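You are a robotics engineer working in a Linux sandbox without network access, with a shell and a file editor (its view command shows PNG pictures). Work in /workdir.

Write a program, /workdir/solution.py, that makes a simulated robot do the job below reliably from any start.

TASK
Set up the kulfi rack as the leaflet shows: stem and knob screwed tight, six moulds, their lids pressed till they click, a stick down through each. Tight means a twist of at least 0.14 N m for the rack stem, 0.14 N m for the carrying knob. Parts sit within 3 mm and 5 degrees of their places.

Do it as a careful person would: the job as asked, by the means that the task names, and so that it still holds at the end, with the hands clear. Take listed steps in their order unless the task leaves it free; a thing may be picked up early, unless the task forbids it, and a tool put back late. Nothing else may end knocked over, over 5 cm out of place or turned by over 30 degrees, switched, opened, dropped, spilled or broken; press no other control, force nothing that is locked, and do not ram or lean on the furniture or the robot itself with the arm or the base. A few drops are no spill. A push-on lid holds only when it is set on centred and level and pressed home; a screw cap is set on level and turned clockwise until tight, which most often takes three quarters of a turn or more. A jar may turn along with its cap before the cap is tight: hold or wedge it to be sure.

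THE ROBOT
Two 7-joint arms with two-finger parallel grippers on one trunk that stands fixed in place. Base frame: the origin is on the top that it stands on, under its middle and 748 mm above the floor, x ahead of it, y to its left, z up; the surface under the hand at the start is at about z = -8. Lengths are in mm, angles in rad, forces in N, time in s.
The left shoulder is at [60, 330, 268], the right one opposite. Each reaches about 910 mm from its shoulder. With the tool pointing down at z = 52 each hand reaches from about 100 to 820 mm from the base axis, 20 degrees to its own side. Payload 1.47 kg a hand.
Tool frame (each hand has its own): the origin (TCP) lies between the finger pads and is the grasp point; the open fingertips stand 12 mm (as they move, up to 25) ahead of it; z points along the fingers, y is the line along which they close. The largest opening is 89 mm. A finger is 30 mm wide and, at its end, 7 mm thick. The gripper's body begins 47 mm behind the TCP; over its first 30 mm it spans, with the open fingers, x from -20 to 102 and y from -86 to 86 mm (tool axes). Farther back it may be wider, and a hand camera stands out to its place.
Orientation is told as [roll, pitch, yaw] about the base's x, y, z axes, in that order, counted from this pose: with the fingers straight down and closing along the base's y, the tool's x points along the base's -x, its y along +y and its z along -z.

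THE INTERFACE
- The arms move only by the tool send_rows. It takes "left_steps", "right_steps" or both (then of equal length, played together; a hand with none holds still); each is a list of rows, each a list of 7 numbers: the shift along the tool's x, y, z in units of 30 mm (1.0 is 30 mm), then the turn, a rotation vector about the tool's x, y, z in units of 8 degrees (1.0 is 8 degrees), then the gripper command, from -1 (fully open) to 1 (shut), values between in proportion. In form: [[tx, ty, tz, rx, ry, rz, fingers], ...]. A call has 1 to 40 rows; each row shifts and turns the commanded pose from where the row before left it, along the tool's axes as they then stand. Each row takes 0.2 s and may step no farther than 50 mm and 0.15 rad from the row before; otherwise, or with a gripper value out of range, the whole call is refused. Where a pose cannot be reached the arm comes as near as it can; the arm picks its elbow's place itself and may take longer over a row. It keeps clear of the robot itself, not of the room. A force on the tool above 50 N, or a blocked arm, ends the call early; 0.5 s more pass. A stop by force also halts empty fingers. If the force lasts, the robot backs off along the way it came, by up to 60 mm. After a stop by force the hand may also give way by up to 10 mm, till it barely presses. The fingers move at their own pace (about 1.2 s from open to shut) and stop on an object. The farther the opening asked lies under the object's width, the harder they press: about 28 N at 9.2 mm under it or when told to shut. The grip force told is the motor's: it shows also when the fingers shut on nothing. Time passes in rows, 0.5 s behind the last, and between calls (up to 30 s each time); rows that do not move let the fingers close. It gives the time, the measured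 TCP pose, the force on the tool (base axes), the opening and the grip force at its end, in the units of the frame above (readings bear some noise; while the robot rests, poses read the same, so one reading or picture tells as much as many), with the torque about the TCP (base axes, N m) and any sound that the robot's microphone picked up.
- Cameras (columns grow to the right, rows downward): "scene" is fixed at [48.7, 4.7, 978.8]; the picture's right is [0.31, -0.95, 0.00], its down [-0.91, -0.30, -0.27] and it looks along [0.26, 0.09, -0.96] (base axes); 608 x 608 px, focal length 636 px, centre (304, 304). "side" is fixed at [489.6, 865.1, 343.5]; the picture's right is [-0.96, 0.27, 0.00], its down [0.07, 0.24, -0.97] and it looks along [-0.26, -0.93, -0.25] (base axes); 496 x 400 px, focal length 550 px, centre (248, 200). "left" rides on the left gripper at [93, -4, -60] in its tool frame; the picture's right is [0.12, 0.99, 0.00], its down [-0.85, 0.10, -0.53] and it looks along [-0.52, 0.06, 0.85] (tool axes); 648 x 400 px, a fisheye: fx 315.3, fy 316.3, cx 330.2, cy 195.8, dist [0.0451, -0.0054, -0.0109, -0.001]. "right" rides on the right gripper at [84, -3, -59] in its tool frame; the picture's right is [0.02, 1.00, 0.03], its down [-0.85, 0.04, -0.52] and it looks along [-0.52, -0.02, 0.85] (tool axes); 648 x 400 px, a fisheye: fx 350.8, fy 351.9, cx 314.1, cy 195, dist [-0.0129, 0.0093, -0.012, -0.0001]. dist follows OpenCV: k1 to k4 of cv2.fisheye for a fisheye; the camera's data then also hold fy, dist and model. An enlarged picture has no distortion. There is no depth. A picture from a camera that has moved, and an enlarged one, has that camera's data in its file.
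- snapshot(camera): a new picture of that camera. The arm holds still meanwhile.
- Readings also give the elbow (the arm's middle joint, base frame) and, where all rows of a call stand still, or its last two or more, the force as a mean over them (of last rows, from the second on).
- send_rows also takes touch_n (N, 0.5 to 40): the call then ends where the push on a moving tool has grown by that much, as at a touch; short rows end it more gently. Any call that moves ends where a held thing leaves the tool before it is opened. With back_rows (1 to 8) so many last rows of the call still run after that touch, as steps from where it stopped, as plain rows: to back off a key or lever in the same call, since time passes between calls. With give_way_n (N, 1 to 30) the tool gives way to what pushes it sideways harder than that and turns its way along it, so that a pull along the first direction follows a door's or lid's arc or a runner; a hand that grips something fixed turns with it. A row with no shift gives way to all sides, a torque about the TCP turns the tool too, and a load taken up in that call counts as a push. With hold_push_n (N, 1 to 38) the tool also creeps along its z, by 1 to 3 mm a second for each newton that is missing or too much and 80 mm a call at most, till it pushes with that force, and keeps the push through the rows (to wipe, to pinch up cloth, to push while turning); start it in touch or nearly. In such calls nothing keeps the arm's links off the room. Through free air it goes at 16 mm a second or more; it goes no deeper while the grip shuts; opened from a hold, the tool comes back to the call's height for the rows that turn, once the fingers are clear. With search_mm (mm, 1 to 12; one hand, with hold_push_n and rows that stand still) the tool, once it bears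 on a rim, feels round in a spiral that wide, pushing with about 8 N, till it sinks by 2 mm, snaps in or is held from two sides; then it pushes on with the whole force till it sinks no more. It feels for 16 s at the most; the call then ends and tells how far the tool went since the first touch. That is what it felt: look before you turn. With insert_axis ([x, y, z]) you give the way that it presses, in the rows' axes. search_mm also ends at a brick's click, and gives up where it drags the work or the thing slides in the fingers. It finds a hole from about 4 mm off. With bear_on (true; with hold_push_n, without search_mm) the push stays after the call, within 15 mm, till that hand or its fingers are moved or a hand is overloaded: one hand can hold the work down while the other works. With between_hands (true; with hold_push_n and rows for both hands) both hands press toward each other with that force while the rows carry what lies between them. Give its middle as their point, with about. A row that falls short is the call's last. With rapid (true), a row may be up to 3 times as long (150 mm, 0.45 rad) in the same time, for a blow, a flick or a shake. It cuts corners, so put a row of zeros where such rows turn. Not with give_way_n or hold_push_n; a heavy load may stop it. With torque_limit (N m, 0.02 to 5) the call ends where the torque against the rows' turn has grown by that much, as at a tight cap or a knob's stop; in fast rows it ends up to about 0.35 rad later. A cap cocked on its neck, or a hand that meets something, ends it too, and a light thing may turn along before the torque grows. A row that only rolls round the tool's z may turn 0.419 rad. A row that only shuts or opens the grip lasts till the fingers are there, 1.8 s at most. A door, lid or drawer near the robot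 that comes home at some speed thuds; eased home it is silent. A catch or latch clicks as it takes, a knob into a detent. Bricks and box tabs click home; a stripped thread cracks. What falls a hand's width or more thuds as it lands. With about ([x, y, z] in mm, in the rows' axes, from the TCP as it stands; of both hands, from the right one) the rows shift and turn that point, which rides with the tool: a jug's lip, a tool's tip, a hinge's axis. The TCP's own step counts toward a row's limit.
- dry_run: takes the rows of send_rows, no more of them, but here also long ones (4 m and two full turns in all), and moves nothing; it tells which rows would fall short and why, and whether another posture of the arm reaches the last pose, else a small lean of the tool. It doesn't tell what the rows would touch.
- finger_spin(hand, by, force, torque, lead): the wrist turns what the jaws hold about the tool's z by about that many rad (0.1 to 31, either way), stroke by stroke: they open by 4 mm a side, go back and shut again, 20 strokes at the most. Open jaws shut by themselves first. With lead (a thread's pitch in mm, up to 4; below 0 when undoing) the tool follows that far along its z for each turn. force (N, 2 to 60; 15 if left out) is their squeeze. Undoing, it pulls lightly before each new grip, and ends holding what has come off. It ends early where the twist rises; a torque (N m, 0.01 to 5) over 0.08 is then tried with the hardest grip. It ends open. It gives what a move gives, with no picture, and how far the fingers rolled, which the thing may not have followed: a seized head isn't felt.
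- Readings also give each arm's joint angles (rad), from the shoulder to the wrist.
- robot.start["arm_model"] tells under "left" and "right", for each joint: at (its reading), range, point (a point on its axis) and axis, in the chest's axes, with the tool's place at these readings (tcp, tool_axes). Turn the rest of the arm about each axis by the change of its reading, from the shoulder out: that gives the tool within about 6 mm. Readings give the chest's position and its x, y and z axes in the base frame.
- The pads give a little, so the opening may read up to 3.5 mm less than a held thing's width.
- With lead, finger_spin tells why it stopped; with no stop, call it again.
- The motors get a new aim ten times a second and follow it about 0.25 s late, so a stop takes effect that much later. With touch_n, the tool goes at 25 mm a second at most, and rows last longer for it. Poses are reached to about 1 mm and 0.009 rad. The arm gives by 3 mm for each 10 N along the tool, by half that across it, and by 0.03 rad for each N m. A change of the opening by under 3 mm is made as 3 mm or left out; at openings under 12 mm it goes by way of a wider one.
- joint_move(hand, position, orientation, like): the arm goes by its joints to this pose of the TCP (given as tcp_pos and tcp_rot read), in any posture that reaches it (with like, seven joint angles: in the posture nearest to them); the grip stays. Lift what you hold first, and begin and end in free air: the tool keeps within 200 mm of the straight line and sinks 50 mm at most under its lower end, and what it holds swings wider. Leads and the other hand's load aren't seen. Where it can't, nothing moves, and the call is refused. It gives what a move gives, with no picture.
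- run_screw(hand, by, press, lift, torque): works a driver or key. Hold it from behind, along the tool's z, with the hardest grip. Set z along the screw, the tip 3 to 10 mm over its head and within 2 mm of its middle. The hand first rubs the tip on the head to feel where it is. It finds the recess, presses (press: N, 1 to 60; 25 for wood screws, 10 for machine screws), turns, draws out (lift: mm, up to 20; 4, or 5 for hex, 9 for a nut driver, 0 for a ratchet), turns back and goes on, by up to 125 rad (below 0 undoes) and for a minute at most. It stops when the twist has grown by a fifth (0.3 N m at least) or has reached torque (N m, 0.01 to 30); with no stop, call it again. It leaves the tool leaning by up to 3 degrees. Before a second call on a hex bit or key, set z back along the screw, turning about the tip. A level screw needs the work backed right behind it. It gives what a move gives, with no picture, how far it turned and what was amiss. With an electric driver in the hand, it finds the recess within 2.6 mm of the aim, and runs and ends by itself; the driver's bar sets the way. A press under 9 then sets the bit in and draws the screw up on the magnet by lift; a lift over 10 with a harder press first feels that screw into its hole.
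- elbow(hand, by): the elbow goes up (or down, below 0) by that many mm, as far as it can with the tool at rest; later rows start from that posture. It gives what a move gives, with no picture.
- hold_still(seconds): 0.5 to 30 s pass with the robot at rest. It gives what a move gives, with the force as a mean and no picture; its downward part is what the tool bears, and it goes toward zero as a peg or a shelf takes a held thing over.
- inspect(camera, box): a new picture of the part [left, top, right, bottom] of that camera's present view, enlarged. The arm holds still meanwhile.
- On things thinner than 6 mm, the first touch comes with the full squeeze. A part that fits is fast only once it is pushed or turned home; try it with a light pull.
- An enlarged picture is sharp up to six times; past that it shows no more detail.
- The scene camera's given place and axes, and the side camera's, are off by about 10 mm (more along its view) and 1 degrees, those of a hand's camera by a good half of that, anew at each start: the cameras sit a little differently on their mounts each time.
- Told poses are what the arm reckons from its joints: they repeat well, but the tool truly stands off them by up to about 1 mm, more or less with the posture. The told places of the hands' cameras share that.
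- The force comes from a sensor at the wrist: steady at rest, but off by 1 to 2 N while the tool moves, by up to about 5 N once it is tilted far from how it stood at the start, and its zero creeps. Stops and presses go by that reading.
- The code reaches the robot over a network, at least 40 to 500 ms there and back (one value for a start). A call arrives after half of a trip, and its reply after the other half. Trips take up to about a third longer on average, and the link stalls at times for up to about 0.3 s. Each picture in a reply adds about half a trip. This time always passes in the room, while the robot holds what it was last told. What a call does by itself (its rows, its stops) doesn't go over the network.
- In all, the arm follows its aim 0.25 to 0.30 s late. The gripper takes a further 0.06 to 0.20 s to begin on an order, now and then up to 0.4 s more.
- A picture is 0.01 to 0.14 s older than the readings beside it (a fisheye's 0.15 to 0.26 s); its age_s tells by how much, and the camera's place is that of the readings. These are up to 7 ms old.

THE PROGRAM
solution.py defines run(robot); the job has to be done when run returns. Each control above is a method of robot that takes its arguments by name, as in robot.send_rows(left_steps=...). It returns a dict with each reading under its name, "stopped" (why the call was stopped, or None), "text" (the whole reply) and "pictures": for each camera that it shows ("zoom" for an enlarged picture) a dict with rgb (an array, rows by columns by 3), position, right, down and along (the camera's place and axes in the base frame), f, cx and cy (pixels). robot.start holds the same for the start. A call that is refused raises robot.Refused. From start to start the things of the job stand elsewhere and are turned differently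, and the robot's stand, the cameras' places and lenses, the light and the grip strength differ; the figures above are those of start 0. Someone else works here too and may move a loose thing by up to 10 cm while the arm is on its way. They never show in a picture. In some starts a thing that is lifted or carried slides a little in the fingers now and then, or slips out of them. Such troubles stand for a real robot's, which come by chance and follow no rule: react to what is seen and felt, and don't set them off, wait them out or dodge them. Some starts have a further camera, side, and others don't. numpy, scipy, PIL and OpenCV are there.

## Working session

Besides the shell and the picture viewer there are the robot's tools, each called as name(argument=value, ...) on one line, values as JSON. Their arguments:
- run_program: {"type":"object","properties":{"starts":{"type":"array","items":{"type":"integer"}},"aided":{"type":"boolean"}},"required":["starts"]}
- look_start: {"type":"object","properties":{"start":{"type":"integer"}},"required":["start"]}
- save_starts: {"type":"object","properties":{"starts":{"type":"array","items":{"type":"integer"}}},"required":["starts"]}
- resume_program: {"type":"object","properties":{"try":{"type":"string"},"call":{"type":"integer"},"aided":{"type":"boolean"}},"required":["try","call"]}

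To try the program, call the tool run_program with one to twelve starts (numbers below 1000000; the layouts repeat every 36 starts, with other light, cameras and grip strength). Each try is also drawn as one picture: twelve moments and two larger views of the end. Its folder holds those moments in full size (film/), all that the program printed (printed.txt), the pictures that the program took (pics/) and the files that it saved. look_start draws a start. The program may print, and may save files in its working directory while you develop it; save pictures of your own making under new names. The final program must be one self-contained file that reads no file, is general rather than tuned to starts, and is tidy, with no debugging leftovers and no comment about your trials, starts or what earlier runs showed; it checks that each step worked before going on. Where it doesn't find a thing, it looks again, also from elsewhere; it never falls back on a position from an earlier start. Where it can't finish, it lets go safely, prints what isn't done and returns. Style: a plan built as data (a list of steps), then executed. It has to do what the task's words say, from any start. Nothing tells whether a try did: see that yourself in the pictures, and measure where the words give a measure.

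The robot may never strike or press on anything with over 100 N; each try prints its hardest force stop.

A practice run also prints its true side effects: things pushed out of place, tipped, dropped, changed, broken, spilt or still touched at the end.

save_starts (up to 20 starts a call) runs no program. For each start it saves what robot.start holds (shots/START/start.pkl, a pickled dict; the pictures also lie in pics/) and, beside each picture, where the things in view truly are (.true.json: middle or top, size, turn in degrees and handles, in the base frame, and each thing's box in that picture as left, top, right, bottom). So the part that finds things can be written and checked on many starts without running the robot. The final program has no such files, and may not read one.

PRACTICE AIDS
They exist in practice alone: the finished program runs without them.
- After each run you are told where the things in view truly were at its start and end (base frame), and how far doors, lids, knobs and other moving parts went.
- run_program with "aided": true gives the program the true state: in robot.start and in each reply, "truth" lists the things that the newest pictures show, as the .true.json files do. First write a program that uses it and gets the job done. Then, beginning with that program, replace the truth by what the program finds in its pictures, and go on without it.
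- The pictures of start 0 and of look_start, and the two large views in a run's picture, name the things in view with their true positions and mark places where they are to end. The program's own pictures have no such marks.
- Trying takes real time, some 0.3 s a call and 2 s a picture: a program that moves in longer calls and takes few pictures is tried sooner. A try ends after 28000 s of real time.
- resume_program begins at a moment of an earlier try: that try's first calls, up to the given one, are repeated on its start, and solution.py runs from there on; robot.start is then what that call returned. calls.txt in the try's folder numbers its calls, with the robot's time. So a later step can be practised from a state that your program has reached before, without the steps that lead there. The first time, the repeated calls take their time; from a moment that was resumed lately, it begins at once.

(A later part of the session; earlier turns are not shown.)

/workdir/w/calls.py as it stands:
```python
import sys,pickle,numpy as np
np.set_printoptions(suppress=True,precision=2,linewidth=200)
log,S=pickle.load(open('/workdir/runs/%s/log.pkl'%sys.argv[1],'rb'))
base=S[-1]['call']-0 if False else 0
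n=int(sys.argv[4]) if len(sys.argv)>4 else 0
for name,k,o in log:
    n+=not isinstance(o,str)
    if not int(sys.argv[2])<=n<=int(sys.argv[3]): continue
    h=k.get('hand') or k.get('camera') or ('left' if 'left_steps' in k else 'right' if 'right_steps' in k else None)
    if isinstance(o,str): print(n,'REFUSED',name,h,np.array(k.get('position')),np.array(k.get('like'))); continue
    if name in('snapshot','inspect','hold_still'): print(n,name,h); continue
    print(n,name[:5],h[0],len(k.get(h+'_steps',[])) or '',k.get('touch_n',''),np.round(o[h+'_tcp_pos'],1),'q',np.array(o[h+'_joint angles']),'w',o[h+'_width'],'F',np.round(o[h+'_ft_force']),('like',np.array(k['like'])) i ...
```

```bash
cd /workdir && for s in 65 61 71 64 67; do echo "== $s"; awk '/put stick 1 in: dropped 2/,0' runs/022_start$s/printed.txt | grep -v "^survey" | grep -v "False$" | grep -v '^\s*$' | grep -v fallen | awk '/lean 1|stuck/{p=1} p' | cut -c1-130 | head -32; done
```

```text
== 65
  pick right [478.8  30.9  29.3] lean 1.50 open 12
   examine stick [421.7  18.6   6.4] tilt 92.2 moved [ 0.1 -0.4  0.2] share 0.45 True
  #1034 REFUSED joint_move it found no way there; nothing moved
   rack [320.5 -10.6   2.4] [-0.1  0.  47. ] share 0.37
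   held foot [ 0.9  0.9 -0.5] turn 0.2 share 0.63
   host [ 0.1 -0.2 -0. ] share 0.44
   rests at 90.5 [-0.8  0.2  0.6]
   rests at 90.5 [-0.7  0.1  0.3]
put stick 4 in: the stick stuck 91 mm over its place
   rack [321.  -10.5   2.2] [-0.1  0.  47.2] share 0.32
   held foot [ 0.3  0.4 -0.9] turn 0.4 share 0.63
   host [-0.4 -0.   0. ] share 0.40
   rests at 90.8 [-0.5 -0.1  0.3]
   rests at 90.7 [-0.6  0.1 -0.1]
put stick 4 in: the stick stuck 91 mm over its place
   rack [320.8 -10.4   2.2] [-0.2  0.1 47.3] share 0.45
   held foot [-0.1  0.6 -2.4] turn 1.0 share 0.67
   host [-0.4  0.1  0. ] share 0.43
   rests at 90.9 [-0.5 -0.2  0.4]
   rests at 90.8 [-0.5  0.1 -0.1]
put stick 4 in: the stick stuck 91 mm over its place
   rack [320.7 -10.8   2.1] [-0.2  0.  47. ] share 0.46
   held foot [ 0.   0.3 -1.2] turn 0.5 share 0.67
   host [0. 0. 0.] share 0.00
   rests at 90.7 [-0.6  0.   0.4]
   rests at 90.5 [-0.6  0.   0.1]
put stick 4 in: the stick stuck 91 mm over its place
FAILED put stick 4 in
   rack [320.8 -10.4   1.7] [-0.2  0.1 47.3] share 0.40
   held foot [-0.1  0.2 -1. ] turn 0.5 share 0.69
   host [0. 0. 0.] share 0.00
   rests at 90.8 [-0.6  0.1 -0.1]
== 61
  pick right [489.1 -22.8  65.9] lean 1.15 open 19
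   examine stick [435.8 -17.7  26.2] tilt 72.2 moved [ -2.2 -13.3   0.3] share 0.38 True
   examine stick [421.6 -25.8  22.8] tilt 75.4 moved [-0.5  0.1 -0. ] share 0.54 True
put stick 4 in: the fingers missed the stick
  pick right [468.4 -34.7  61.8] lean 1.00 open 19
   examine stick [423.5 -25.3  23.4] tilt 75.6 moved [1.4 0.3 0.3] share 0.73 True
   rack [300.4 -34.7   1.5] [-0.2 -0.  45. ] share 0.43
   held foot [ -6.1   1.3 -12. ] turn 5.9 share 0.59
   host [ 0.1 -0.3 -0. ] share 0.25
   rests at 89.5 [ 0.4 -1.7  1.1]
   rests at 89.2 [ 0.1 -1.6  0.7]
put stick 4 in: the stick stuck 89 mm over its place
   rack [301.1 -35.2   1. ] [-0.4 -0.1 45. ] share 0.45
   held foot [-4.6 -0.3 -9.5] turn 4.2 share 0.57
   host [-0.4 -0.5 -0. ] share 0.27
   rests at -3.7 [-1.  -1.   2.7]
put stick 4 in: the stick isn't seen in its place
   examine stick [177.2 -32.6   4.5] tilt 86.4 moved [ 0.6 -0.3 -0. ] share 0.56 True
  aside right [ 484.8 -109.3   28.7] lean 1.50 open 12
   examine stick [455.  -73.4   5.2] tilt 89.6 moved [-0.5  1.5  0.1] share 0.72 True
  #1406 t=2810.6 send_rows ['heard: thud']
   examine stick [313.7 169.2   4. ] tilt 89.7 moved [ 0.1  0.2 -0.5] share 0.89 True
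  pick right [260.9 188.6  28.8] lean 1.50 open 19
   examine stick [313.3 169.6   4. ] tilt 90.2 moved [-0.2  0.6 -0. ] share 0.87 True
   examine stick [314.3 169.9   4.1] tilt 89.9 moved [ 0.9  0.1 -0.2] share 0.86 True
put stick 4 in: the fingers missed the stick
  pick right [261.6 191.3  28.7] lean 1.50 open 19
   examine stick [313.6 170.4   4.3] tilt 90.1 moved [ 0.2  0.6 -0.2] share 0.89 True
   rack [301.1 -35.6   1.2] [-0.3 -0.2 45. ] share 0.19
   rack [299.7 -34.    2. ] [-0.1  0.1 44.7] share 0.57
   held foot [ 0.4  1.2 11.5] turn 4.6 share 0.60
   host [0. 0. 0.] share 0.00
== 71
  pick right [ 522.1 -148.    62.9] lean 1.00 open 19
   examine stick [511.3 -97.2  37.2] tilt 90.0 moved [-1.1 -1.  -0. ] share 0.92 True
   rack [304.1 -37.3   4.5] [ 0.1  0.3 42.8] share 0.39
   held foot [ 2.   0.5 -1.8] turn 0.1 share 0.68
   host [0. 0. 0.] share 0.00
   rests at 3.8 [-1.2 -1.1  2.8]
   rests at 3.8 [-1.3 -1.1  2.3]
put stick 3 in: the stick stuck 4 mm over its place
   rack [304.  -37.4   4.2] [-0.   0.4 42.9] share 0.46
   held foot [ 0.8 -0.1 -0.9] turn 0.1 share 0.61
   host [ 0.2 -0.3 -0. ] share 0.16
   rests at 4.9 [-1.3 -1.   2.8]
   rests at 4.8 [-1.5 -0.8  2. ]
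put stick 3 in: the stick stuck 5 mm over its place
   rack [304.  -37.8   4. ] [-0.   0.3 43. ] share 0.43
   held foot [-0.4  0.2 -1.4] turn 0.5 share 0.62
   host [0. 0. 0.] share 0.00
   rests at 5.3 [-1.4 -1.   2.7]
   rests at 5.3 [-1.4 -0.9  2.6]
put stick 3 in: the stick stuck 5 mm over its place
   rack [304.  -37.8   3.7] [-0.1  0.2 43. ] share 0.48
   held foot [0.3 0.  0.1] turn 0.2 share 0.62
   host [0.5 0.8 0. ] share 0.28
   rests at 5.9 [-1.4 -0.8  2.2]
   rests at 5.9 [-1.3 -1.1  2.2]
put stick 3 in: the stick stuck 6 mm over its place
   rack [304.  -37.5   3.7] [-0.   0.1 43. ] share 0.49
   held foot [-0.   0.1 -0.7] turn 0.3 share 0.61
   host [1.3 2.1 0. ] share 0.15
   rests at 6.2 [-1.5 -1.   2.6]
   rests at 6.1 [-1.5 -0.8  2.7]
put stick 3 in: the stick stuck 6 mm over its place
== 64
  pick left [375.6 181.4  26.2] lean 1.50 open 18
   examine stick [399.4 134.5   1.1] tilt 89.8 moved [-0.8  0.2  0.3] share 0.89 True
   rack [317.6  55.2  -0.6] [ 0.   0.3 17.9] share 0.47
   held foot [ 0.5 -0.1  2. ] turn 1.2 share 0.53
   host [0. 0. 0.] share 0.00
   rests at 0.9 [-0.3  1.5  2. ]
put stick 5 in: the stick isn't seen in its place
   examine stick [305.1  -5.   70.1] tilt 0.5 moved [0.2 0.7 0. ] share 0.68 True
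== [put stick 5 in] call 1110 sim 2036 real 5941 cpu 1980
  pick left [ 324.5 -203.6   26.3] lean 1.50 open 18
   examine stick [ 324.7 -150.4    1.1] tilt 89.9 moved [-0.6 -0.2  1. ] share 0.87 True
   examine stick [ 325.4 -152.3    0.6] tilt 90.4 moved [-0.3 -0.1 -0.7] share 0.76 True
put stick 6 in: the fingers missed the stick
  pick left [ 329.4 -205.2   26.1] lean 1.50 open 18
   examine stick [ 325.4 -153.2    1.1] tilt 89.8 moved [-0.8 -1.1  0.1] share 0.89 True
   examine stick [ 326.2 -153.2    0.6] tilt 90.0 moved [-1.   0.1 -0.1] share 0.83 True
put stick 6 in: the fingers missed the stick
  aside left [ 322.8 -100.4   26.1] lean 1.50 open 18
   examine stick [ 326.4 -153.2    0.5] tilt 90.1 moved [-0.8  0.2 -0.3] share 0.76 True
   examine stick [ 377.3 -131.5    0.6] tilt 90.0 moved [-0.5 -0.4 -0.2] share 0.86 True
  pick left [ 324.6 -131.9   26.2] lean 1.50 open 18
   examine stick [ 377.  -131.3    0.7] tilt 90.0 moved [-0.9  0.   0.2] share 0.86 True
  #1258 REFUSED joint_move it found no way there; nothing moved
   rack [317.2  54.4  -1. ] [ 0.   0.1 16.6] share 0.35
   held foot [ 0.2  0.9 -0.1] turn 0.4 share 0.67
   host [0. 0. 0.] share 0.00
   rests at 0.6 [-0.6  1.6  2.2]
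put stick 6 in: the stick isn't seen in its place
   examine stick [362.9  13.4  69.5] tilt 0.6 moved [0.2 2.2 0. ] share 0.63 True
== [put stick 6 in] call 1275 sim 2401 real 6540 cpu 2145
== [take the hands clear] call 1277 sim 2406 real 6544 cpu 2145
The kulfi rack is set up.
== 67
  aside right [397.9 -48.5  51.6] lean 1.80 open 19
   examine stick [451.  -52.8  38.9] tilt 90.0 moved [ -0.6 -13.9   0.7] share 0.62 True
  #975 t=1873.0 send_rows ['heard: thud']
   examine stick [178.  103.7   6.5] tilt 89.8 moved [-0.  -0.  -0.1] share 0.78 True
  aside right [176.8 103.7  30.8] lean 1.50 open 19
   examine stick [178.3 104.1   6.5] tilt 90.1 moved [ 0.3  0.4 -0. ] share 0.66 True
  #1024 t=2005.8 send_rows ['heard: thud']
   examine stick [256.5 144.3   6.9] tilt 90.1 moved [-0.2  0.  -0. ] share 0.89 True
  pick right [202.4 165.   30.8] lean 1.50 open 19
   examine stick [256.5 144.2   6.8] tilt 90.1 moved [-0.1  0.1 -0.4] share 0.86 True
   rack [260.4 -94.3   3.7] [-0.6  0.3  3.2] share 0.00
   rack [260.3 -93.8   3.8] [-0.6  0.2  1.8] share 0.48
   held foot [ 0.1 -0.1  1.1] turn 0.6 share 0.64
   host [0. 0. 0.] share 0.00
   rests at 1.0 [ 2.  -1.4  1.7]
put stick 4 in: the stick isn't seen in its place
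   examine stick [193.  -96.4  81.4] tilt 0.4 moved [ 0.3 -2.1  0. ] share 0.72 True
== [put stick 4 in] call 1091 sim 2136 real 6157 cpu 2087
put stick 5 in: no stick can be reached
put stick 5 in: no stick can be reached
put stick 5 in: no stick can be reached
put stick 5 in: no stick can be reached
FAILED put stick 5 in
== [take the hands clear] call 1093 sim 2170 real 6773 cpu 2419
The kulfi rack is set up.
```

```bash
cd /workdir && echo 67; awk '/DROP mould/,/FAILED put mould 6/' runs/022_start67/printed.txt | grep -v "^survey" | grep -v '^\s*$' | grep -v "stem" | grep -v "rack \[\|held foot\|rests at\|^==" | cut -c1-150 | head -40; echo 64; awk '/DROP mould/,/put mould 6 in\]/' runs/022_start64/printed.txt | grep -v "^survey" | grep -v '^\s*$' | grep -v "stem" | grep -v "rack \[" | cut -c1-150 | head -60
```

```text
67
put mould 1 in: dropped 7
   examine mould [326.1 -90.8  58.7] tilt 1.6 moved [-1.6  2.2  7.3] share 0.19 False
   fallen mould False [151.7  29.2  23.6] [-0.6 -0.8  0.1] score 0.17 False
   fallen mould False [157.9  24.9  24.4] [-0.6 -0.8  0. ] score 0.08 True
   examine mould [159.5  24.1  24.3] tilt 87.1 moved [ 4.  -2.6  0.1] share 0.16 False
   fallen mould False [94.6 40.3 18.2] [ 0.8 -0.6  0.1] score 0.07 False
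   fallen mould True [152.2  29.4  25.2] [-0.6 -0.8  0. ] score 0.16 False
   fallen mould True [420.5  51.2  51.4] [0.4 0.9 0. ] score 0.11 False
   fallen mould True [375.5 117.8  45.5] [ 0.2  0.8 -0.6] score 0.09 False
   fallen mould True [159.4  23.3  29.3] [-0.6 -0.8  0. ] score 0.08 True
   fallen mould True [430.  -13.1  27.4] [ 0.3 -0.9  0.1] score 0.06 False
   fallen mould False [151.1  28.7  21.9] [-0.6 -0.8  0.1] score 0.17 False
   fallen mould False [  98.2 -292.2   18.1] [1. 0. 0.] score 0.10 False
   fallen mould False [159.4  23.8  25.5] [-0.6 -0.8  0.1] score 0.10 True
   examine mould [159.5  23.8  25.5] tilt 86.4 moved [ 0.4 -0.2  0.3] share 0.19 False
   fallen mould False [  98.  -281.8   16.5] [ 1. -0. -0.] score 0.09 False
   fallen mould False [ 182.6 -348.4   19.6] [-1.  0.  0.] score 0.09 True
   examine mould [ 187.6 -348.2   19.4] tilt 88.6 moved [5.  0.2 0.4] share 0.08 False
   fallen mould False [461.4 -83.1  25.3] [-1.  -0.2  0. ] score 0.09 False
   fallen mould False [462.5 -86.6  22.6] [1.  0.2 0. ] score 0.08 False
   fallen mould False [214.1 240.3  45.2] [ 0.  0. -1.] score 0.08 False
  #351 REFUSED joint_move it found no way there; nothing moved
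  #352 REFUSED joint_move it found no way there; nothing moved
  #352 REFUSED joint_move it found no way there; nothing moved
  #352 REFUSED joint_move it found no way there; nothing moved
  #353 REFUSED joint_move it found no way there; nothing moved
  #353 REFUSED joint_move it found no way there; nothing moved
   fallen mould False [  98.2 -293.2   16.9] [ 1. -0.  0.] score 0.10 False
   fallen mould False [180.6 551.9  19. ] [1.  0.3 0.1] score 0.10 False
   fallen mould False [213.7 240.2  44.9] [ 0.  0. -1.] score 0.07 False
   fallen mould False [ 124.5 -309.8   14.2] [-0.   1.   0.1] score 0.07 False
   fallen mould False [-122.9 -180.8   14.9] [-0.2  1.   0.1] score 0.07 True
   fallen mould False [-73.9 347.6  18.3] [ 1.  -0.   0.1] score 0.06 True
   fallen mould False [151.5  28.3  23.1] [-0.6 -0.8  0.1] score 0.16 False
   fallen mould False [ 480.9 -161.4   20.3] [0.8 0.5 0.1] score 0.10 False
   fallen mould False [ 127.3 -345.3   16.9] [-0.  -1.   0.1] score 0.10 False
   fallen mould False [  98.3 -292.4   15.7] [1. 0. 0.] score 0.09 False
   fallen mould False [160.   23.   25.1] [-0.6 -0.8  0.1] score 0.09 True
   examine mould [158.9  24.1  25.1] tilt 86.4 moved [-0.9  1.   0.2] share 0.20 False
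   fallen mould False [ 182.7 -346.4   17.2] [-1.  0.  0.] score 0.09 True
64
put mould 1 in: dropped 7
   examine mould [374.9  68.5  45.7] tilt 0.3 moved [ 1.  -4.1  3. ] share 0.21 False
   fallen mould False [141.3 113.7   9.3] [-0.7  0.7  0.1] score 0.26 True
   examine mould [140.8 114.2   8.6] tilt 85.9 moved [-0.4  0.6 -0.9] share 0.49 True
   fallen mould False [ 85.2 166.   12.6] [ 0.7 -0.7 -0. ] score 0.09 True
   fallen mould False [155.5  70.8   8.9] [1. 0. 0.] score 0.08 False
   fallen mould False [117.3   4.   29.4] [-0.  0. -1.] score 0.08 False
   fallen mould False [154.4 -39.1  10.2] [ 1. -0.  0.] score 0.07 True
   fallen mould False [110.1  54.    9.3] [0.5 0.9 0. ] score 0.07 True
   fallen mould False [232.8  65.5  16.7] [-1. -0. -0.] score 0.06 True
  pick left [382.5 192.8  82.7] lean 0.13 open 58
   examine mould [381.2 195.6  36.4] tilt 0.5 moved [-1.2  1.  -1. ] share 0.94 True
   held foot [-0.5 -0.4  0. ] turn 0.1 share 0.90
   rests at -0.8 [-0.2  1.4  0.6]
   examine mould [373.8  71.7  41.3] tilt 0.5 moved [ 0.3 -1.2 -0.4] share 0.97 True
== [put mould 1 in] call 301 sim 597 real 2798 cpu 985
  pick left [299.1 234.6  83. ] lean 0.26 open 58
   examine mould [294.7 237.1  36.3] tilt 0.5 moved [-1.9  0.3 -1.8] share 0.89 True
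   examine mould [380.3 212.4  36.8] tilt 0.5 moved [-0.3  0.3 -0.8] share 0.90 True
put mould 2 in: the fingers missed the mould
  pick left [380.6 211.1  82.1] lean 0.13 open 58
   examine mould [379.3 212.8  36.4] tilt 0.5 moved [-0.5  0.1 -0.4] share 0.93 True
   held foot [-0.4 -0.   0. ] turn 0.1 share 0.92
   rests at -0.4 [-0.4  1.2  0.8]
   examine mould [327.7 113.2  41.2] tilt 0.3 moved [-0.3 -0.9 -0.6] share 0.97 True
== [put mould 2 in] call 334 sim 644 real 2851 cpu 990
  pick left [120.1   1.8  75. ] lean 0.26 open 58
   examine mould [115.3   3.5  28.4] tilt 0.5 moved [-1.7  0.5 -1.7] share 0.90 True
   held foot [-0.3  0.3  0.2] turn 0.2 share 0.87
   rests at -0.6 [0.  1.2 0.7]
   examine mould [269.5  95.2  41.5] tilt 0.2 moved [ 0.8  0.4 -0.4] share 0.91 True
== [put mould 3 in] call 354 sim 672 real 2885 cpu 993
  pick left [249.7 364.2  82.6] lean 0.26 open 58
   examine mould [244.5 364.4  36.5] tilt 0.5 moved [-1.9  0.2 -1.2] share 0.91 True
   held foot [-0.4 -0.3  0.2] turn 0.4 share 0.84
   rests at 2.1 [-0.1  1.   0.1]
   examine mould [255.5  34.2  41.3] tilt 0.2 moved [ 0.3 -1.  -0.2] share 0.95 True
== [put mould 4 in] call 375 sim 700 real 2921 cpu 996
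  pick left [492.4 363.9  83.2] lean 0.13 open 58
   examine mould [489.1 364.8  36.2] tilt 0.5 moved [-1.5  0.6 -1.7] share 0.94 True
   held foot [-0.6 -0.7 -0.2] turn 0.2 share 0.82
   rests at 2.3 [-0.1  1.2 -0.1]
   examine mould [300.7  -7.7  41.1] tilt 0.5 moved [-0.2 -0.4  0. ] share 0.95 True
== [put mould 5 in] call 396 sim 730 real 2958 cpu 1000
  pick right [113.1 138.5  22.8] lean 1.15 open 58
   examine mould [141.2 113.9   9.7] tilt 84.2 moved [0.1 0.4 1.3] share 0.91 True
   held foot [-0.2 -0.2 -0.4] turn 1.0 share 0.88
   rests at 1.0 [ 0.2 -0.3  0.3]
   examine mould [362.1  10.1  42.2] tilt 0.2 moved [ 0.8 -0.3  1.2] share 0.98 True
== [put mould 6 in] call 426 sim 780 real 3007 cpu 1007
```

```bash
cd /workdir/w && cat tw.py devtail.py droptail.py build.sh; cat t43.py; sed -n 1,60p dev.py
```

```text
from fake import *
def truth_world(i):
    robot=Fake(i); link=Link(robot); hands=[Hand(link,n) for n in HANDS]
    scene=View(robot.start['pictures']['scene'])
    w=World(); w.mat,w.mat_half=find_mat(scene); T=truth(i)
    r=[t for t in T if t['name']=='mould rack'][0]; s=r['size'][0]/180
    stem=[t for t in T if t['name']=='rack stem']; sticks=[t for t in T if t['name']=='bamboo stick']
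    z=(stem+sticks)[0]['foot_top_z'][0]-4*s
    rough=find_rack(scene,np.array(r['centre']),40)
    w.rack=Rack(shift((*r['centre'][:2],z))@turn(EZ*np.radians(r['yaw'])),s)
    if rough is not None:
        d=w.rack.pose[:3,3]-rough.pose[:3,3]
        if norm(d[:2])<50: w.mat=shift(d)@w.mat
    w.mat[2,3]=z; w.surveyed=True
    if stem: w.add(Part('stem block',shift((*stem[0]['centre'][:2],z))@frame(w.mat[:3,:3]),s))
    if len(sticks)==6:
        P=np.array(sorted([t['centre'] for t in sticks],key=lambda c:c[1])); d=P[-1]-P[0]
        w.add(Part('stick block',shift((*P.mean(0)[:2],z))@turn(EZ*(np.arctan2(d[1],d[0])-np.pi/2)),s))
    else:
        for t in sticks: w.add(Part('stick',shift((*t['centre'][:2],z+4*s)),s))
    for k in ('mould','lid','knob'):
        for t in T:
            if t['name']==NAMES[k] and t['tilt']<30: w.add(Part(k,shift((*t['centre'][:2],t['centre'][2]-SHAPES[k].height*s/2)),s))
    p=Pilot(hands,w)
    for h in hands: p.choose_parking(h)
    return w,p,hands
FD=frame(np.diag([1.,-1,-1]))
def grasp(part,lean,dx=0):
    sh=part.shape
    return shift(EZ*sh.grip_height*part.scale)@turn(EY*lean)@FD@shift((dx,0,-(fingertip(sh.grip_width*part.scale)-sh.grip_depth)))
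def approach(p,hand,part,grip,rise,spare):
    wd=part.shape.grip_width*part.scale
    return p.station(hand,part.pose@SPINS@grip,rise,hand.balls(wd,wd+spare),p.world.things(part))


# ================= DEV ONLY
import pickle, time, traceback, base64
np.set_printoptions(suppress=True, precision=1, linewidth=220)
RESUME = None
UNTIL = None
class Recorder:
    def __init__(s, robot):
        s.robot, s.start, s.Refused, s.log = robot, dict(robot.start), robot.Refused, []
        s.t0 = time.time(); s.base = RESUME['call'] if RESUME else 0
        if RESUME: s.start['pictures'] = {c: s.snapshot(camera=c)['pictures'][c] for c in ('scene', 'left', 'right')}
    def __getattr__(s, name):
        def call(**k):
            t = time.time()
            try: o = getattr(s.robot, name)(**k)
            except s.Refused as e:
                s.log.append((name, k, str(e))); print('  #%d REFUSED' % s.count(), name, e); raise
            e = dict(o); e['pictures'] = {c: {a: b for a, b in p.items() if a != 'rgb'} for c, p in o['pictures'].items()}; e['real'] = time.time() - t
            s.log.append((name, k, e))
            extra = [l for l in o['text'].split('\n') if not l.startswith(('left_', 'right_', 'chest', 'clock')) and 'joints allow' not in l and 'as was asked' not in l and 'stops so far' not in l and 'mean' not in l]
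            if extra and name not in ('snapshot', 'inspect'): print('  #%d t=%s' % (s.count(), o.get('clock')), name, extra)
            return o
        return call
    def count(s): return s.base + sum(not isinstance(l[2], str) for l in s.log)
def dev_state(job, tag):
    world, hands = job.world, job.hands
    P = lambda p: p and (p.kind, p.pose)
    st = dict(mat=world.mat.copy(), half=world.mat_half, span=world.leaflet_span, rack=world.rack and (world.rack.pose, world.rack.scale, list(world.rack.fitted)), loose=[P(p) for p in world.loose], surveyed=world.surveyed,
              hands=[dict(correction=h.correction, parked=h.parked, mount=h.mount, opening=h.opening, held=P(h.held)) for h in hands], call=REC.count(), tag=tag,
              working=job.pilot.working and job.pilot.working.name, clicked=set(job.fitter.clicked))
    STATES.append(st)
    print('== [%s] call %d sim %.0f real %.0f cpu %.0f' % (tag, REC.count(), hands[0].link.readings['clock'], time.time() - REC.t0, time.process_time()))
def dev_plan(job, plan):
    names = [step[0] for step in plan]
    end = names.index(UNTIL) + 1 if UNTIL else None
    if not RESUME: return plan[:end]
    st, w = RESUME, job.world
    w.mat, w.mat_half, w.rack, w.surveyed = st['mat'], st['half'], Rack(*st['rack']), st.get('surveyed', True)
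    w.loose = [Part(k, p, w.scale) for k, p in st['loose']]; w.leaflet_span = st.get('span', w.leaflet_span)
    for h, d in zip(job.hands, st['hands']):
        h.correction, h.parked, h.mount, h.opening = d['correction'], d['parked'], d['mount'], d['opening']
        if np.abs(h.joints - h.parked).max() > 0.1: job.pilot.working = h
    job.fitter.clicked = st.get('clicked', set())
    return plan[names.index(st['tag']) + 1:end]
STATES = []
def dev_note(tag, **k): REC.log[-1][2].setdefault('notes', []).append((tag, k))
_run = run
def run(robot):
    global REC
    REC = Recorder(robot)
    try: _run(REC)
    except Exception: print(traceback.format_exc())
    finally:
        pickle.dump((REC.log, STATES), open('log.pkl', 'wb'))
        print('\n' * 2000)

# ---- practice only: let go of chosen parts at chosen moments
DROPS = {}
def _install():
    dice = np.random.default_rng(int(time.time() * 1000) % 100000)
    _pick, _sight, _set = Handler.pick, Fitter.sight, Fitter.set_on
    todo = {'stem': 1, 'knob': 2, 'mould': 1, 'lid': 2, 'stick': 3}; late = []
    def let_go(hand, why):
        tilt = dice.normal(size=3) * (0.12, 0.25, 0.1)
        try: hand.move(shift((*dice.normal(size=2) * 9, 12)) @ hand.pose @ turn(tilt))
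        except NoWay: pass
        kind = hand.held.kind; hand.grip(hand.held.width + 12); hand.settle(); hand.grip(0)
        T = hand.link.call('snapshot', camera='scene').get('truth', [])
        print('DROP', kind, why, hand.load.middle, [(t['name'][-5:], t['centre'], t['tilt']) for t in T if t.get('tilt', 0) > 8 and 'leaf' not in t['name']])
        raise Trouble('dropped %d' % sum(todo.values()))
    def pick(self, station):
        _pick(self, station); kind = station.part.kind
        if todo[kind] and not late and station.part.tilt < 0.3:
            todo[kind] -= 1
            if dice.random() < 0.3 and kind in ('lid', 'stick', 'mould'): late.append(kind)
            else: let_go(station.hand, 'early')
    def sight(self, hand, seat):
        if late and late.pop() == hand.held.kind: let_go(hand, 'late')
        return _sight(self, hand, seat)
    Handler.pick, Fitter.sight = pick, sight
_install()
def _carry_on():
    _survey, _attempt = Scout.survey, Job.attempt
    def survey(self):
        _survey(self)
        for kind in self.missing(): print('GAVEUP', kind); COUNTS[kind] -= 1
    def attempt(self, name, action, *a):
        f = self.world.rack.fitted if self.world.rack else []
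        if action == self.fitter.set_on and JOINTS[a[0]].host and (JOINTS[a[0]].host, (a + (None,))[1]) not in f: return True
        if action == self.fitter.screw_tight and (a[0], None) not in f: return True
        if action == self.fitter.steady and ('knob', None) not in f: return True
        if action == self.fitter.press_home and ('lid', a[0]) not in f: return True
        if not _attempt(self, name, action, *a): print('FAILED', name)
        return True
    Scout.survey, Job.attempt = survey, attempt
_carry_on()
#!/bin/bash
# build.sh dev|final [extra tail files]
cd /workdir
if [ "$1" = final ]; then cat src/*.py | grep -v '# DEV$' > solution.py; else shift; cat src/*.py w/devtail.py "$@" > solution.py; fi
python -m py_compile solution.py && wc -l solution.py
from tw import *
P,S,L=loadrun('021_start45'); st=[s for s in S if s['tag']=='click lid 5 home'][0]
w0,p,hands=truth_world(9); w=mkworld(st); p.world=w
for h,d in zip(hands,st['hands']): h.parked=d['parked']
lid=Part('lid',shift((136,-252.5,w.mat[2,3]-8)),w.scale); print(w.has_room(lid)); w.add(lid)
sc=Scout(hands[0].link,p); H=Handler(sc); F=Fitter(H); t=time.time()
s=H.choose_pick([lid],partial(F.delivery,'lid',5)); print(s and (s.hand.name,s.pose,s.merit),time.time()-t)
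for l in H.landings(lid):
    s=H.choose_pick([lid],l,ANY_LEANS); print(s and (s.hand.name,s.pose,s.merit),time.time()-t); break
w.loose.remove(lid)
for kind in ('lid','knob','mould'):
  lid=Part(kind,shift((400,-300,w.mat[2,3]))@SHAPES[kind].rest(np.pi,w.scale),w.scale); w.add(lid)
  for l in H.landings(lid):
    s=H.choose_pick([lid],l,ANY_LEANS); print(kind,np.arccos(l.args[0][0][2,2]),s and (s.hand.name,s.pose[:3,2],s.merit),time.time()-t)
  w.loose.remove(lid)
import glob,pickle,sys
from mont import mont
from truth import truth,start
exec(compile(''.join(open(f).read() for f in sorted(glob.glob('/workdir/src/*.py'))),'/workdir/w/_all.py','exec'))
open('/workdir/w/_all.py','w').write(''.join(open(f).read() for f in sorted(glob.glob('/workdir/src/*.py'))))
np.set_printoptions(suppress=True,precision=2,linewidth=170)
def canvas(v,g=1): return (255*(v.rgb[...,::-1]/255)**g).astype(np.uint8).copy()
def dots(im,px,c=(0,0,255),r=0):
    for p in np.clip(np.atleast_2d(px),-99,9999): cv2.circle(im,(int(round(p[0])),int(round(p[1]))),r,c,-1 if r<3 else 1)
    return im
import json
def loadpic(f):
    p=json.load(open(f[:-4]+'.json')); p['rgb']=cv2.imread(f)[...,::-1].copy(); return p
def loadrun(name):
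    """pictures of a run with the readings before them; states"""
    d=glob.glob('/workdir/runs/%s'%name)[0]; log,states=pickle.load(open(d+'/log.pkl','rb'))
    files=[f for f in sorted(glob.glob(d+'/pics/*.png'),key=lambda f:int(f.split('/')[-1].split('_')[0])) if not f.split('/')[-1].startswith('000')]
    out=[]; last=None
    for n,(name,k,o) in enumerate(log):
        if isinstance(o,str): continue
        if 'left_tcp_pos' in o: last=o
        if name in('snapshot','inspect'):
            out.append(dict(call=n+1,camera=k['camera'],zoom=name=='inspect',file=files[len(out)] if len(out)<len(files) else None,meta=list(o['pictures'].values())[0],readings=last,truth=o.get('truth'),notes=o.get('notes',[])))
    return out,states,log
class FH:
    def __init__(s,r,name): s.link=type('L',(),dict(readings=r)); s.name=name
    reading=Hand.reading; pose=Hand.pose; width=Hand.width; fingers=Hand.fingers
def toview(p,st):
    pic=dict(p['meta'],rgb=cv2.imread(p['file'])[...,::-1].copy())
    if p['camera'] not in HANDS: return View(pic)
    return View(pic,st['hands'][HANDS.index(p['camera'])]['correction'],FH(p['readings'],p['camera']).fingers())
def draw(im,v,outline,pose,c=(0,0,255)):
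    pts,_=outline(carry(inverse(pose),v.eye)); return dots(im,v.project(carry(pose,pts)),c)
NAMES={'mould':'kulfi mould','lid':'mould lid','knob':'carrying knob','stem':'rack stem','stick':'bamboo stick','stem block':'rack stem','stick block':'bamboo stick'}
def mkworld(st):
    w=World(); w.mat,w.mat_half=st['mat'].copy(),st['half']; w.rack=Rack(*st['rack']); w.surveyed=True; w.leaflet_span=st.get('span',(-230,230)); w.loose=[Part(k,p,w.scale) for k,p in st['loose']]; return w
def dev_note(*a,**k): pass
def dev_state(*a,**k): pass
def state_before(S,call):
    return ([s for s in S if s['call']<=call and s['rack']] or [S[-1]])[-1]
def noted(run,tag):
    P,S,L=loadrun(run); ref=np.cumsum([isinstance(l[2],str) for l in L])
    for p in P:
        p['n']=p['call']-ref[p['call']-1]
        for t,k in p['notes']:
            if t==tag: yield p,k,dict(state_before(S,p['n']),hands=S[-1]['hands'])
def drawmet(v,thing,solids=(),im=None,txt=''):
    im=canvas(v) if im is None else im; local=inverse(v.pose)@sized(thing.pose,thing.scale); P,T=in_sight(v,thing,solids)(inverse(local)[:3,3])
    if len(P):
        px,n=trace(v,local,P,T); s=v.shows(px); px,n=px[s],n[s]; pm=v.focal[0]/norm(carry(local,P[s].mean(0)))
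        o,w=nearest_edges(v,px,n,max(2,0.6*pm)); met=(w>0)&(np.abs(o)<max(0.8,0.35*pm)); dots(im,px[met],(0,255,255),1); dots(im,px[~met],(255,0,0),1)
    cv2.putText(im,txt,(5,20),0,0.6,(0,0,255),2); return im
```

```bash
cd /workdir/w && python calls.py 022_start67 1008 1026 | cut -c1-190; python calls.py 022_start61 1396 1408 | cut -c1-190; grep -n "the rack has been moved" -B12 ../runs/022_start61/printed.txt | cut -c1-140
```

```text
1008 hold_still None
1009 inspect right
1010 joint r   [210.5 106.1 181.8] q [ 0.98  0.21  0.11  1.92  0.31  1.29 -2.25] w 18.8 F [ 0. -1. -1.]  
1011 hold_still None
1012 inspect right
1013 joint r   [176.7 103.7 130.3] q [ 0.54  0.08  0.8   2.29 -0.18  0.79 -1.69] w 18.8 F [ 0.  0. -0.]  
1014 send_ r 1  [176.4 104.   91.3] q [ 0.58  0.19  0.76  2.3  -0.32  0.71 -1.57] w 18.8 F [ 0. -0. -0.]  
1015 hold_still None
1016 inspect right
1017 send_ r 3  [176.8 103.7  68.4] q [ 0.59  0.25  0.73  2.32 -0.4   0.65 -1.53] w 18.8 F [ 0.  0. -0.]  
1018 send_ r 11 5.0 [177.9 104.1  30.6] q [ 0.66  0.36  0.65  2.32 -0.54  0.58 -1.42] w 18.8 F [0. 0. 0.]  stopped in row 11 (right hand): the force on the tool change
1019 send_ r 1  [177.8 104.1  30.5] q [ 0.66  0.36  0.65  2.32 -0.54  0.58 -1.42] w 5.2 F [-0. -0. -0.]  
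1020 send_ r 6  [177.1 103.9 131.4] q [ 0.52  0.08  0.82  2.28 -0.18  0.8  -1.68] w 5.2 F [ 0.  0. -0.]  
1021 joint r   [274.6 136.6 169.4] q [ 0.73  0.34  0.2   1.84  0.55  1.22 -2.12] w 5.2 F [ 1. -1. -0.]  
1022 send_ r 2  [274.9 137.   89.9] q [ 0.73  0.47  0.22  1.9   0.56  1.04 -2.21] w 5.2 F [ 1. -1.  0.]  
1023 send_ r 9 4.0 [273.8 137.7  64.2] q [ 0.73  0.52  0.22  1.91  0.56  0.99 -2.23] w 5.2 F [ 1. -1. -0.]  stopped in row 9 (right hand): the force on the tool changed
1024 send_ r 1  [273.8 137.7  64.2] q [ 0.73  0.52  0.22  1.91  0.56  0.99 -2.23] w 18.8 F [ 1. -1. -0.]  
1025 send_ r 6  [273.9 136.9 170. ] q [ 0.7   0.34  0.24  1.85  0.53  1.2  -2.11] w 18.8 F [ 1. -1. -0.]  
1026 joint r   [282.7 130.7 268.2] q [ 0.85  0.2   0.11  1.71  0.39  1.37 -1.84] w 18.8 F [ 1. -1. -1.]  
1396 send_ r 2  [ 484.7 -109.4   88.6] q [ 0.5   0.23 -0.    2.2  -0.1   0.71 -1.69] w 12.2 F [ 0. -2.  1.]  
1397 hold_still None
1398 inspect right
1399 send_ r 3  [ 484.  -108.6   66. ] q [ 0.5   0.27  0.    2.21 -0.1   0.64 -1.69] w 12.2 F [ 0. -2.  0.]  
1400 send_ r 11 5.0 [ 483.5 -107.5   26.4] q [ 0.5   0.36  0.    2.22 -0.12  0.54 -1.67] w 12.2 F [ 0. -2.  1.]  stopped in row 11 (right hand): the force on the tool change
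1401 send_ r 1  [ 483.4 -107.5   26.3] q [ 0.5   0.36  0.    2.22 -0.12  0.54 -1.67] w 5.1 F [ 0. -2.  1.]  
1402 send_ r 6  [ 483.6 -107.4  128.5] q [ 0.48  0.15  0.03  2.17 -0.09  0.81 -1.7 ] w 5.1 F [ 0. -2.  1.]  
1403 joint r   [369.6 148.5 136.1] q [ 0.6   0.63  0.26  1.51  0.41  1.3  -2.13] w 5.1 F [-0. -2.  1.]  
1404 send_ r 2  [370.  148.8  56.1] q [ 0.6   0.75  0.26  1.55  0.4   1.15 -2.2 ] w 5.1 F [ 0. -1. -0.]  
1405 send_ r 8 4.0 [369.1 148.   32.7] q [ 0.6   0.79  0.27  1.56  0.4   1.1  -2.22] w 4.8 F [-0. -2.  1.]  stopped in row 8 (right hand): the force on the tool changed
1406 send_ r 1  [369.  148.   32.7] q [ 0.6   0.79  0.27  1.56  0.4   1.1  -2.22] w 18.9 F [-0. -2.  1.]  
1407 send_ r 6  [369.9 148.6 136.8] q [ 0.56  0.63  0.3   1.52  0.39  1.28 -2.12] w 18.9 F [-0. -2.  1.]  
1408 joint r   [343.5 152.6 272.5] q [ 0.76  0.37  0.16  1.47  0.31  1.42 -1.77] w 18.9 F [ 0. -2.  1.]  
218-   examine lid [ 369.6 -197.9    8.1] tilt 0.1 moved [-0.5  0.5 -2.6] share 0.90 True
219-   rack [296.8 -28.5   0.6] [-0.2 -0.  44.8] share 0.47
220-   held foot [ 0.3 -0.4 -0.6] turn 0.0 share 0.76
221-   host [ 0.1  0.3 -0.3] share 0.72
222-   rests at 1.2 [-0.1 -0.6  0.2]
223-   examine lid [280.5  33.6  89.4] tilt 0.1 moved [ 0.5 -1.3  0.7] share 0.90 True
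224-== [set lid 2 on] call 607 sim 1069 real 2444 cpu 547
225-  #612 t=1079.2 send_rows ['heard: snap']
226-== [click lid 2 home] call 614 sim 1082 real 2466 cpu 547
227-  pick left [305.6 182.4  31.5] lean 0.13 open 62
228-   examine lid [303.5 185.1   8.1] tilt 0.1 moved [-0.3  0.9 -1.6] share 0.91 True
229-   rack [298.5 -33.1  -0.3] [-0.1 -0.  44.7] share 0.58
230:set lid 3 on: the rack has been moved
```

```bash
cd /workdir && awk '/DROP stem/,/FAILED set the stem/' runs/022_start65/printed.txt | grep -v "^survey" | grep -v "fallen stem False" | cut -c1-150 | head -24; cat w/sub.py; grep -n "stem" runs/022_start65/printed.txt | head -8 | cut -c1-150; sed -n 44,138p src/d_arm.py
```

```text
DROP stem early [520.2 -87.7 177.3] []
set the stem on: dropped 8
   examine stem [315.4  -5.4 112.7] tilt 0.7 moved [-1.7  1.9 -0.9] share 0.26 False
   examine stem [529.7 -87.7  66.1] tilt 1.2 moved [-0.7  8.3  0.7] share 0.32 False
   fallen stem True [505.4  10.9  44. ] [ 0.1 -1.   0. ] score 0.07 True
  #160 t=338.9 send_rows ['right hand out of reach, approached as far as the arm can: row 1 (row 1: the arm would meet the other arm; short by 20.0 mm
  #161 t=340.0 send_rows ['right hand out of reach, approached as far as the arm can: row 1 (row 1: the arm would meet the other arm; short by 29.0 mm
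  #162 t=341.1 send_rows ['right hand out of reach, approached as far as the arm can: row 1 (row 1: the arm would meet the other arm; short by 30.0 mm
   fallen stem True [281.   45.2  57. ] [ 0.4  0.2 -0.9] score 0.09 True
   examine stem [283.9  43.8  56.8] tilt 153.4 moved [ 1.6  0.1 -0.4] share 0.13 False
   fallen stem True [ 89.2 281.4   8.6] [ 0.5  0.9 -0. ] score 0.08 False
   fallen stem True [130.8 348.    4.7] [-0.  1. -0.] score 0.06 False
   fallen stem True [  56.2 -277.2   40.2] [0.6 0.2 0.7] score 0.06 False
   fallen stem True [318.2 -53.3  46.7] [ 0.5 -0.5 -0.7] score 0.06 True
   fallen stem True [ 123.  -443.7   30.6] [ 0.2  0.8 -0.5] score 0.06 True
GAVEUP stem
set the stem on: no stem was found
set the stem on: no stem was found
set the stem on: no stem was found
set the stem on: no stem was found
FAILED set the stem on
def sub(f,a,b):
    f='/workdir/src/'+f; s=open(f).read(); assert s.count(a)==1,(f,s.count(a),a); open(f,'w').write(s.replace(a,b))
def span(f,a,b,new):
    f='/workdir/src/'+f; s=open(f).read(); i=s.index(a); j=s.index(b,i) if b else len(s); open(f,'w').write(s[:i]+new+s[j:])
8:survey [491.4 -71.4  21.7] None right ['stick block', 'stem block', 'lid', 'knob', 'mould', 'stem', 'stick']
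12:   examine stem block [530.9 -97.1  15.5] tilt 0.0 moved [-0.1 -0.4  0.4] share 0.85 True
38:   examine stem [531.3 -96.3  64.5] tilt 0.2 moved [ 0.5  0.6 -0.8] share 0.73 True
40:DROP stem early [520.2 -87.7 177.3] []
41:set the stem on: dropped 8
42:   examine stem [315.4  -5.4 112.7] tilt 0.7 moved [-1.7  1.9 -0.9] share 0.26 False
43:survey [520.2 -87.7  21.7] None right ['stem']
44:survey [520.2 -87.7  21.7] 0.0 right ['stem']
class Arm:
    """Kinematics of one arm; all methods take many postures at once."""

    def __init__(self, start, hand):
        model = start["arm_model"][hand]
        chest = frame(np.array(start["chest axes"]).T, start["chest position"])
        self.side = 1 if hand == "right" else -1
        self.told_at = np.array(model["at"])
        self.low, self.high = np.array(model["range"]).T
        self.low[3], self.high[3] = ELBOW_RANGE
        self.points = carry(chest, model["point"])
        self.axes = unit(np.array(model["axis"]) @ chest[:3, :3].T)
        self.shoulder = self.points[0]
        self.told_tool = chest @ frame(np.array(model["tool_axes"]).T, model["tcp"])
        self.twists = np.zeros((7, 4, 4))
        for twist, axis, point in zip(self.twists, self.axes, self.points):
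            twist[:3, :3], twist[:3, 3] = np.cross(np.eye(3), axis), np.cross(point, axis)
        self.ball_links, self.ball_radii = ARM_BALLS[:, 0].astype(int), ARM_BALLS[:, 4]
        upright = np.c_[self.shoulder + ARM_BALLS[:, 1:4] * (1, self.side, 1), np.ones(len(ARM_BALLS))]
        self.ball_places = inverse(self.links(np.zeros(7))[self.ball_links - 1]) @ upright[..., None]

    def links(self, q):
        angle = (q - self.told_at)[..., None, None]
        links = np.eye(4) + np.sin(angle) * self.twists + (1 - np.cos(angle)) * (self.twists @ self.twists)
        for k in range(1, 7):
            links[..., k, :, :] = links[..., k - 1, :, :] @ links[..., k, :, :]
        return links

    def tool(self, q):
        return self.links(q)[..., 6, :, :] @ self.told_tool

    def balls(self, q):
        return (self.links(q)[..., self.ball_links - 1, :, :] @ self.ball_places)[..., :3, 0]

    def leeway(self, q):
        """The least angle that is left to any joint."""
        return np.minimum(q - self.low, self.high - q).min(-1)

    def solve(self, goals, q, rounds):
        """Least-motion inverse kinematics from postures q; gives the postures and which of them arrived."""
        q = np.array(q, float)
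        for _ in range(rounds):
            links = self.links(q)
            tool = links[:, 6] @ self.told_tool
            error = np.c_[(goals[:, :3, 3] - tool[:, :3, 3]) / 400,
                          0.5 * np.cross(tool[:, :3, :3], goals[:, :3, :3], axis=1).sum(2)]
            axes = (links[..., :3, :3] @ self.axes[..., None])[..., 0]
            points = (links[..., :3, :3] @ self.points[..., None])[..., 0] + links[..., :3, 3]
            slopes = np.concatenate([np.cross(axes, tool[:, None, :3, 3] - points) / 400, axes], 2)
            damping = (1e-5 + 0.05 * norm(error) ** 2)[:, None, None] * np.eye(6)
            step = (slopes @ np.linalg.solve(slopes.transpose(0, 2, 1) @ slopes + damping, error[..., None]))[..., 0]
            q += step / np.maximum(1, np.abs(step).max(1, keepdims=True) / 0.5)
        offset = inverse(goals) @ self.tool(q)
        return q, (norm(offset[:, :3, 3]) < 1) & (np.trace(offset, axis1=1, axis2=2) > 3.999)

    def postures(self, goals, styles):
        """For each goal pose and each (elbow swing, forearm roll) style, a posture and whether it arrives."""
        goals = np.repeat(goals, len(styles), 0)
        swing, roll = np.tile(styles, (len(goals) // len(styles), 1)).T
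        wrist = goals[:, :3, 3] - 250 * goals[:, :3, 2] - self.shoulder
        q = np.zeros((len(goals), 7))
        q[:, 0] = self.side * np.arctan2(wrist[:, 1], wrist[:, 0]) - swing
        q[:, 1] = np.interp(norm(wrist[:, :2]), (100, 400, 700), (-0.9, -0.3, 0.9))
        q[:, 2], q[:, 4], q[:, 5] = swing, roll, 1.1 * np.cos(roll)
        q[:, 3] = np.interp(norm(wrist), (150, 700), (2.8, 1.0))
        spin = inverse(self.tool(q)) @ goals
        q[:, 6] = self.side * np.arctan2(spin[:, 1, 0] - spin[:, 0, 1], spin[:, 0, 0] + spin[:, 1, 1])
        q, arrived = self.solve(goals, q, 14)
        return np.where(np.arange(7) == 3, q, wrap(q)), arrived


def between(begin, end, shares):
    """Poses along the straight way from one pose to another."""
    poses = np.tile(begin, (len(shares), 1, 1))
    poses[:, :3, :3] @= Rotation.from_rotvec(np.outer(shares, rotvec(inverse(begin) @ end))).as_matrix()
    poses[:, :3, 3] += np.outer(shares, end[:3, 3] - begin[:3, 3])
    return poses


def gap_to_solids(centres, radii, solids, enough=60.0):
    """The least gap between each set of balls and the solids, up to enough."""
    gaps = np.full(centres.shape[:-2], enough)
    middles = centres.mean(-2)
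    spans = (norm(centres - middles[..., None, :]) + radii).max(-1)
    for solid in solids:
        near = solid.distance(middles) - spans < gaps
        if near.any():
            gaps[near] = np.minimum(gaps[near], (solid.distance(centres[near]) - radii).min(-1))
    return gaps


def gap_to_balls(centres, radii, others, other_radii):
    squares = ((centres ** 2).sum(-1)[..., None] + (others ** 2).sum(-1)[..., None, :]
               - 2 * centres @ np.swapaxes(others, -1, -2))
    return (np.sqrt(np.maximum(squares, 0)) - radii[:, None] - other_radii).min((-1, -2))
```

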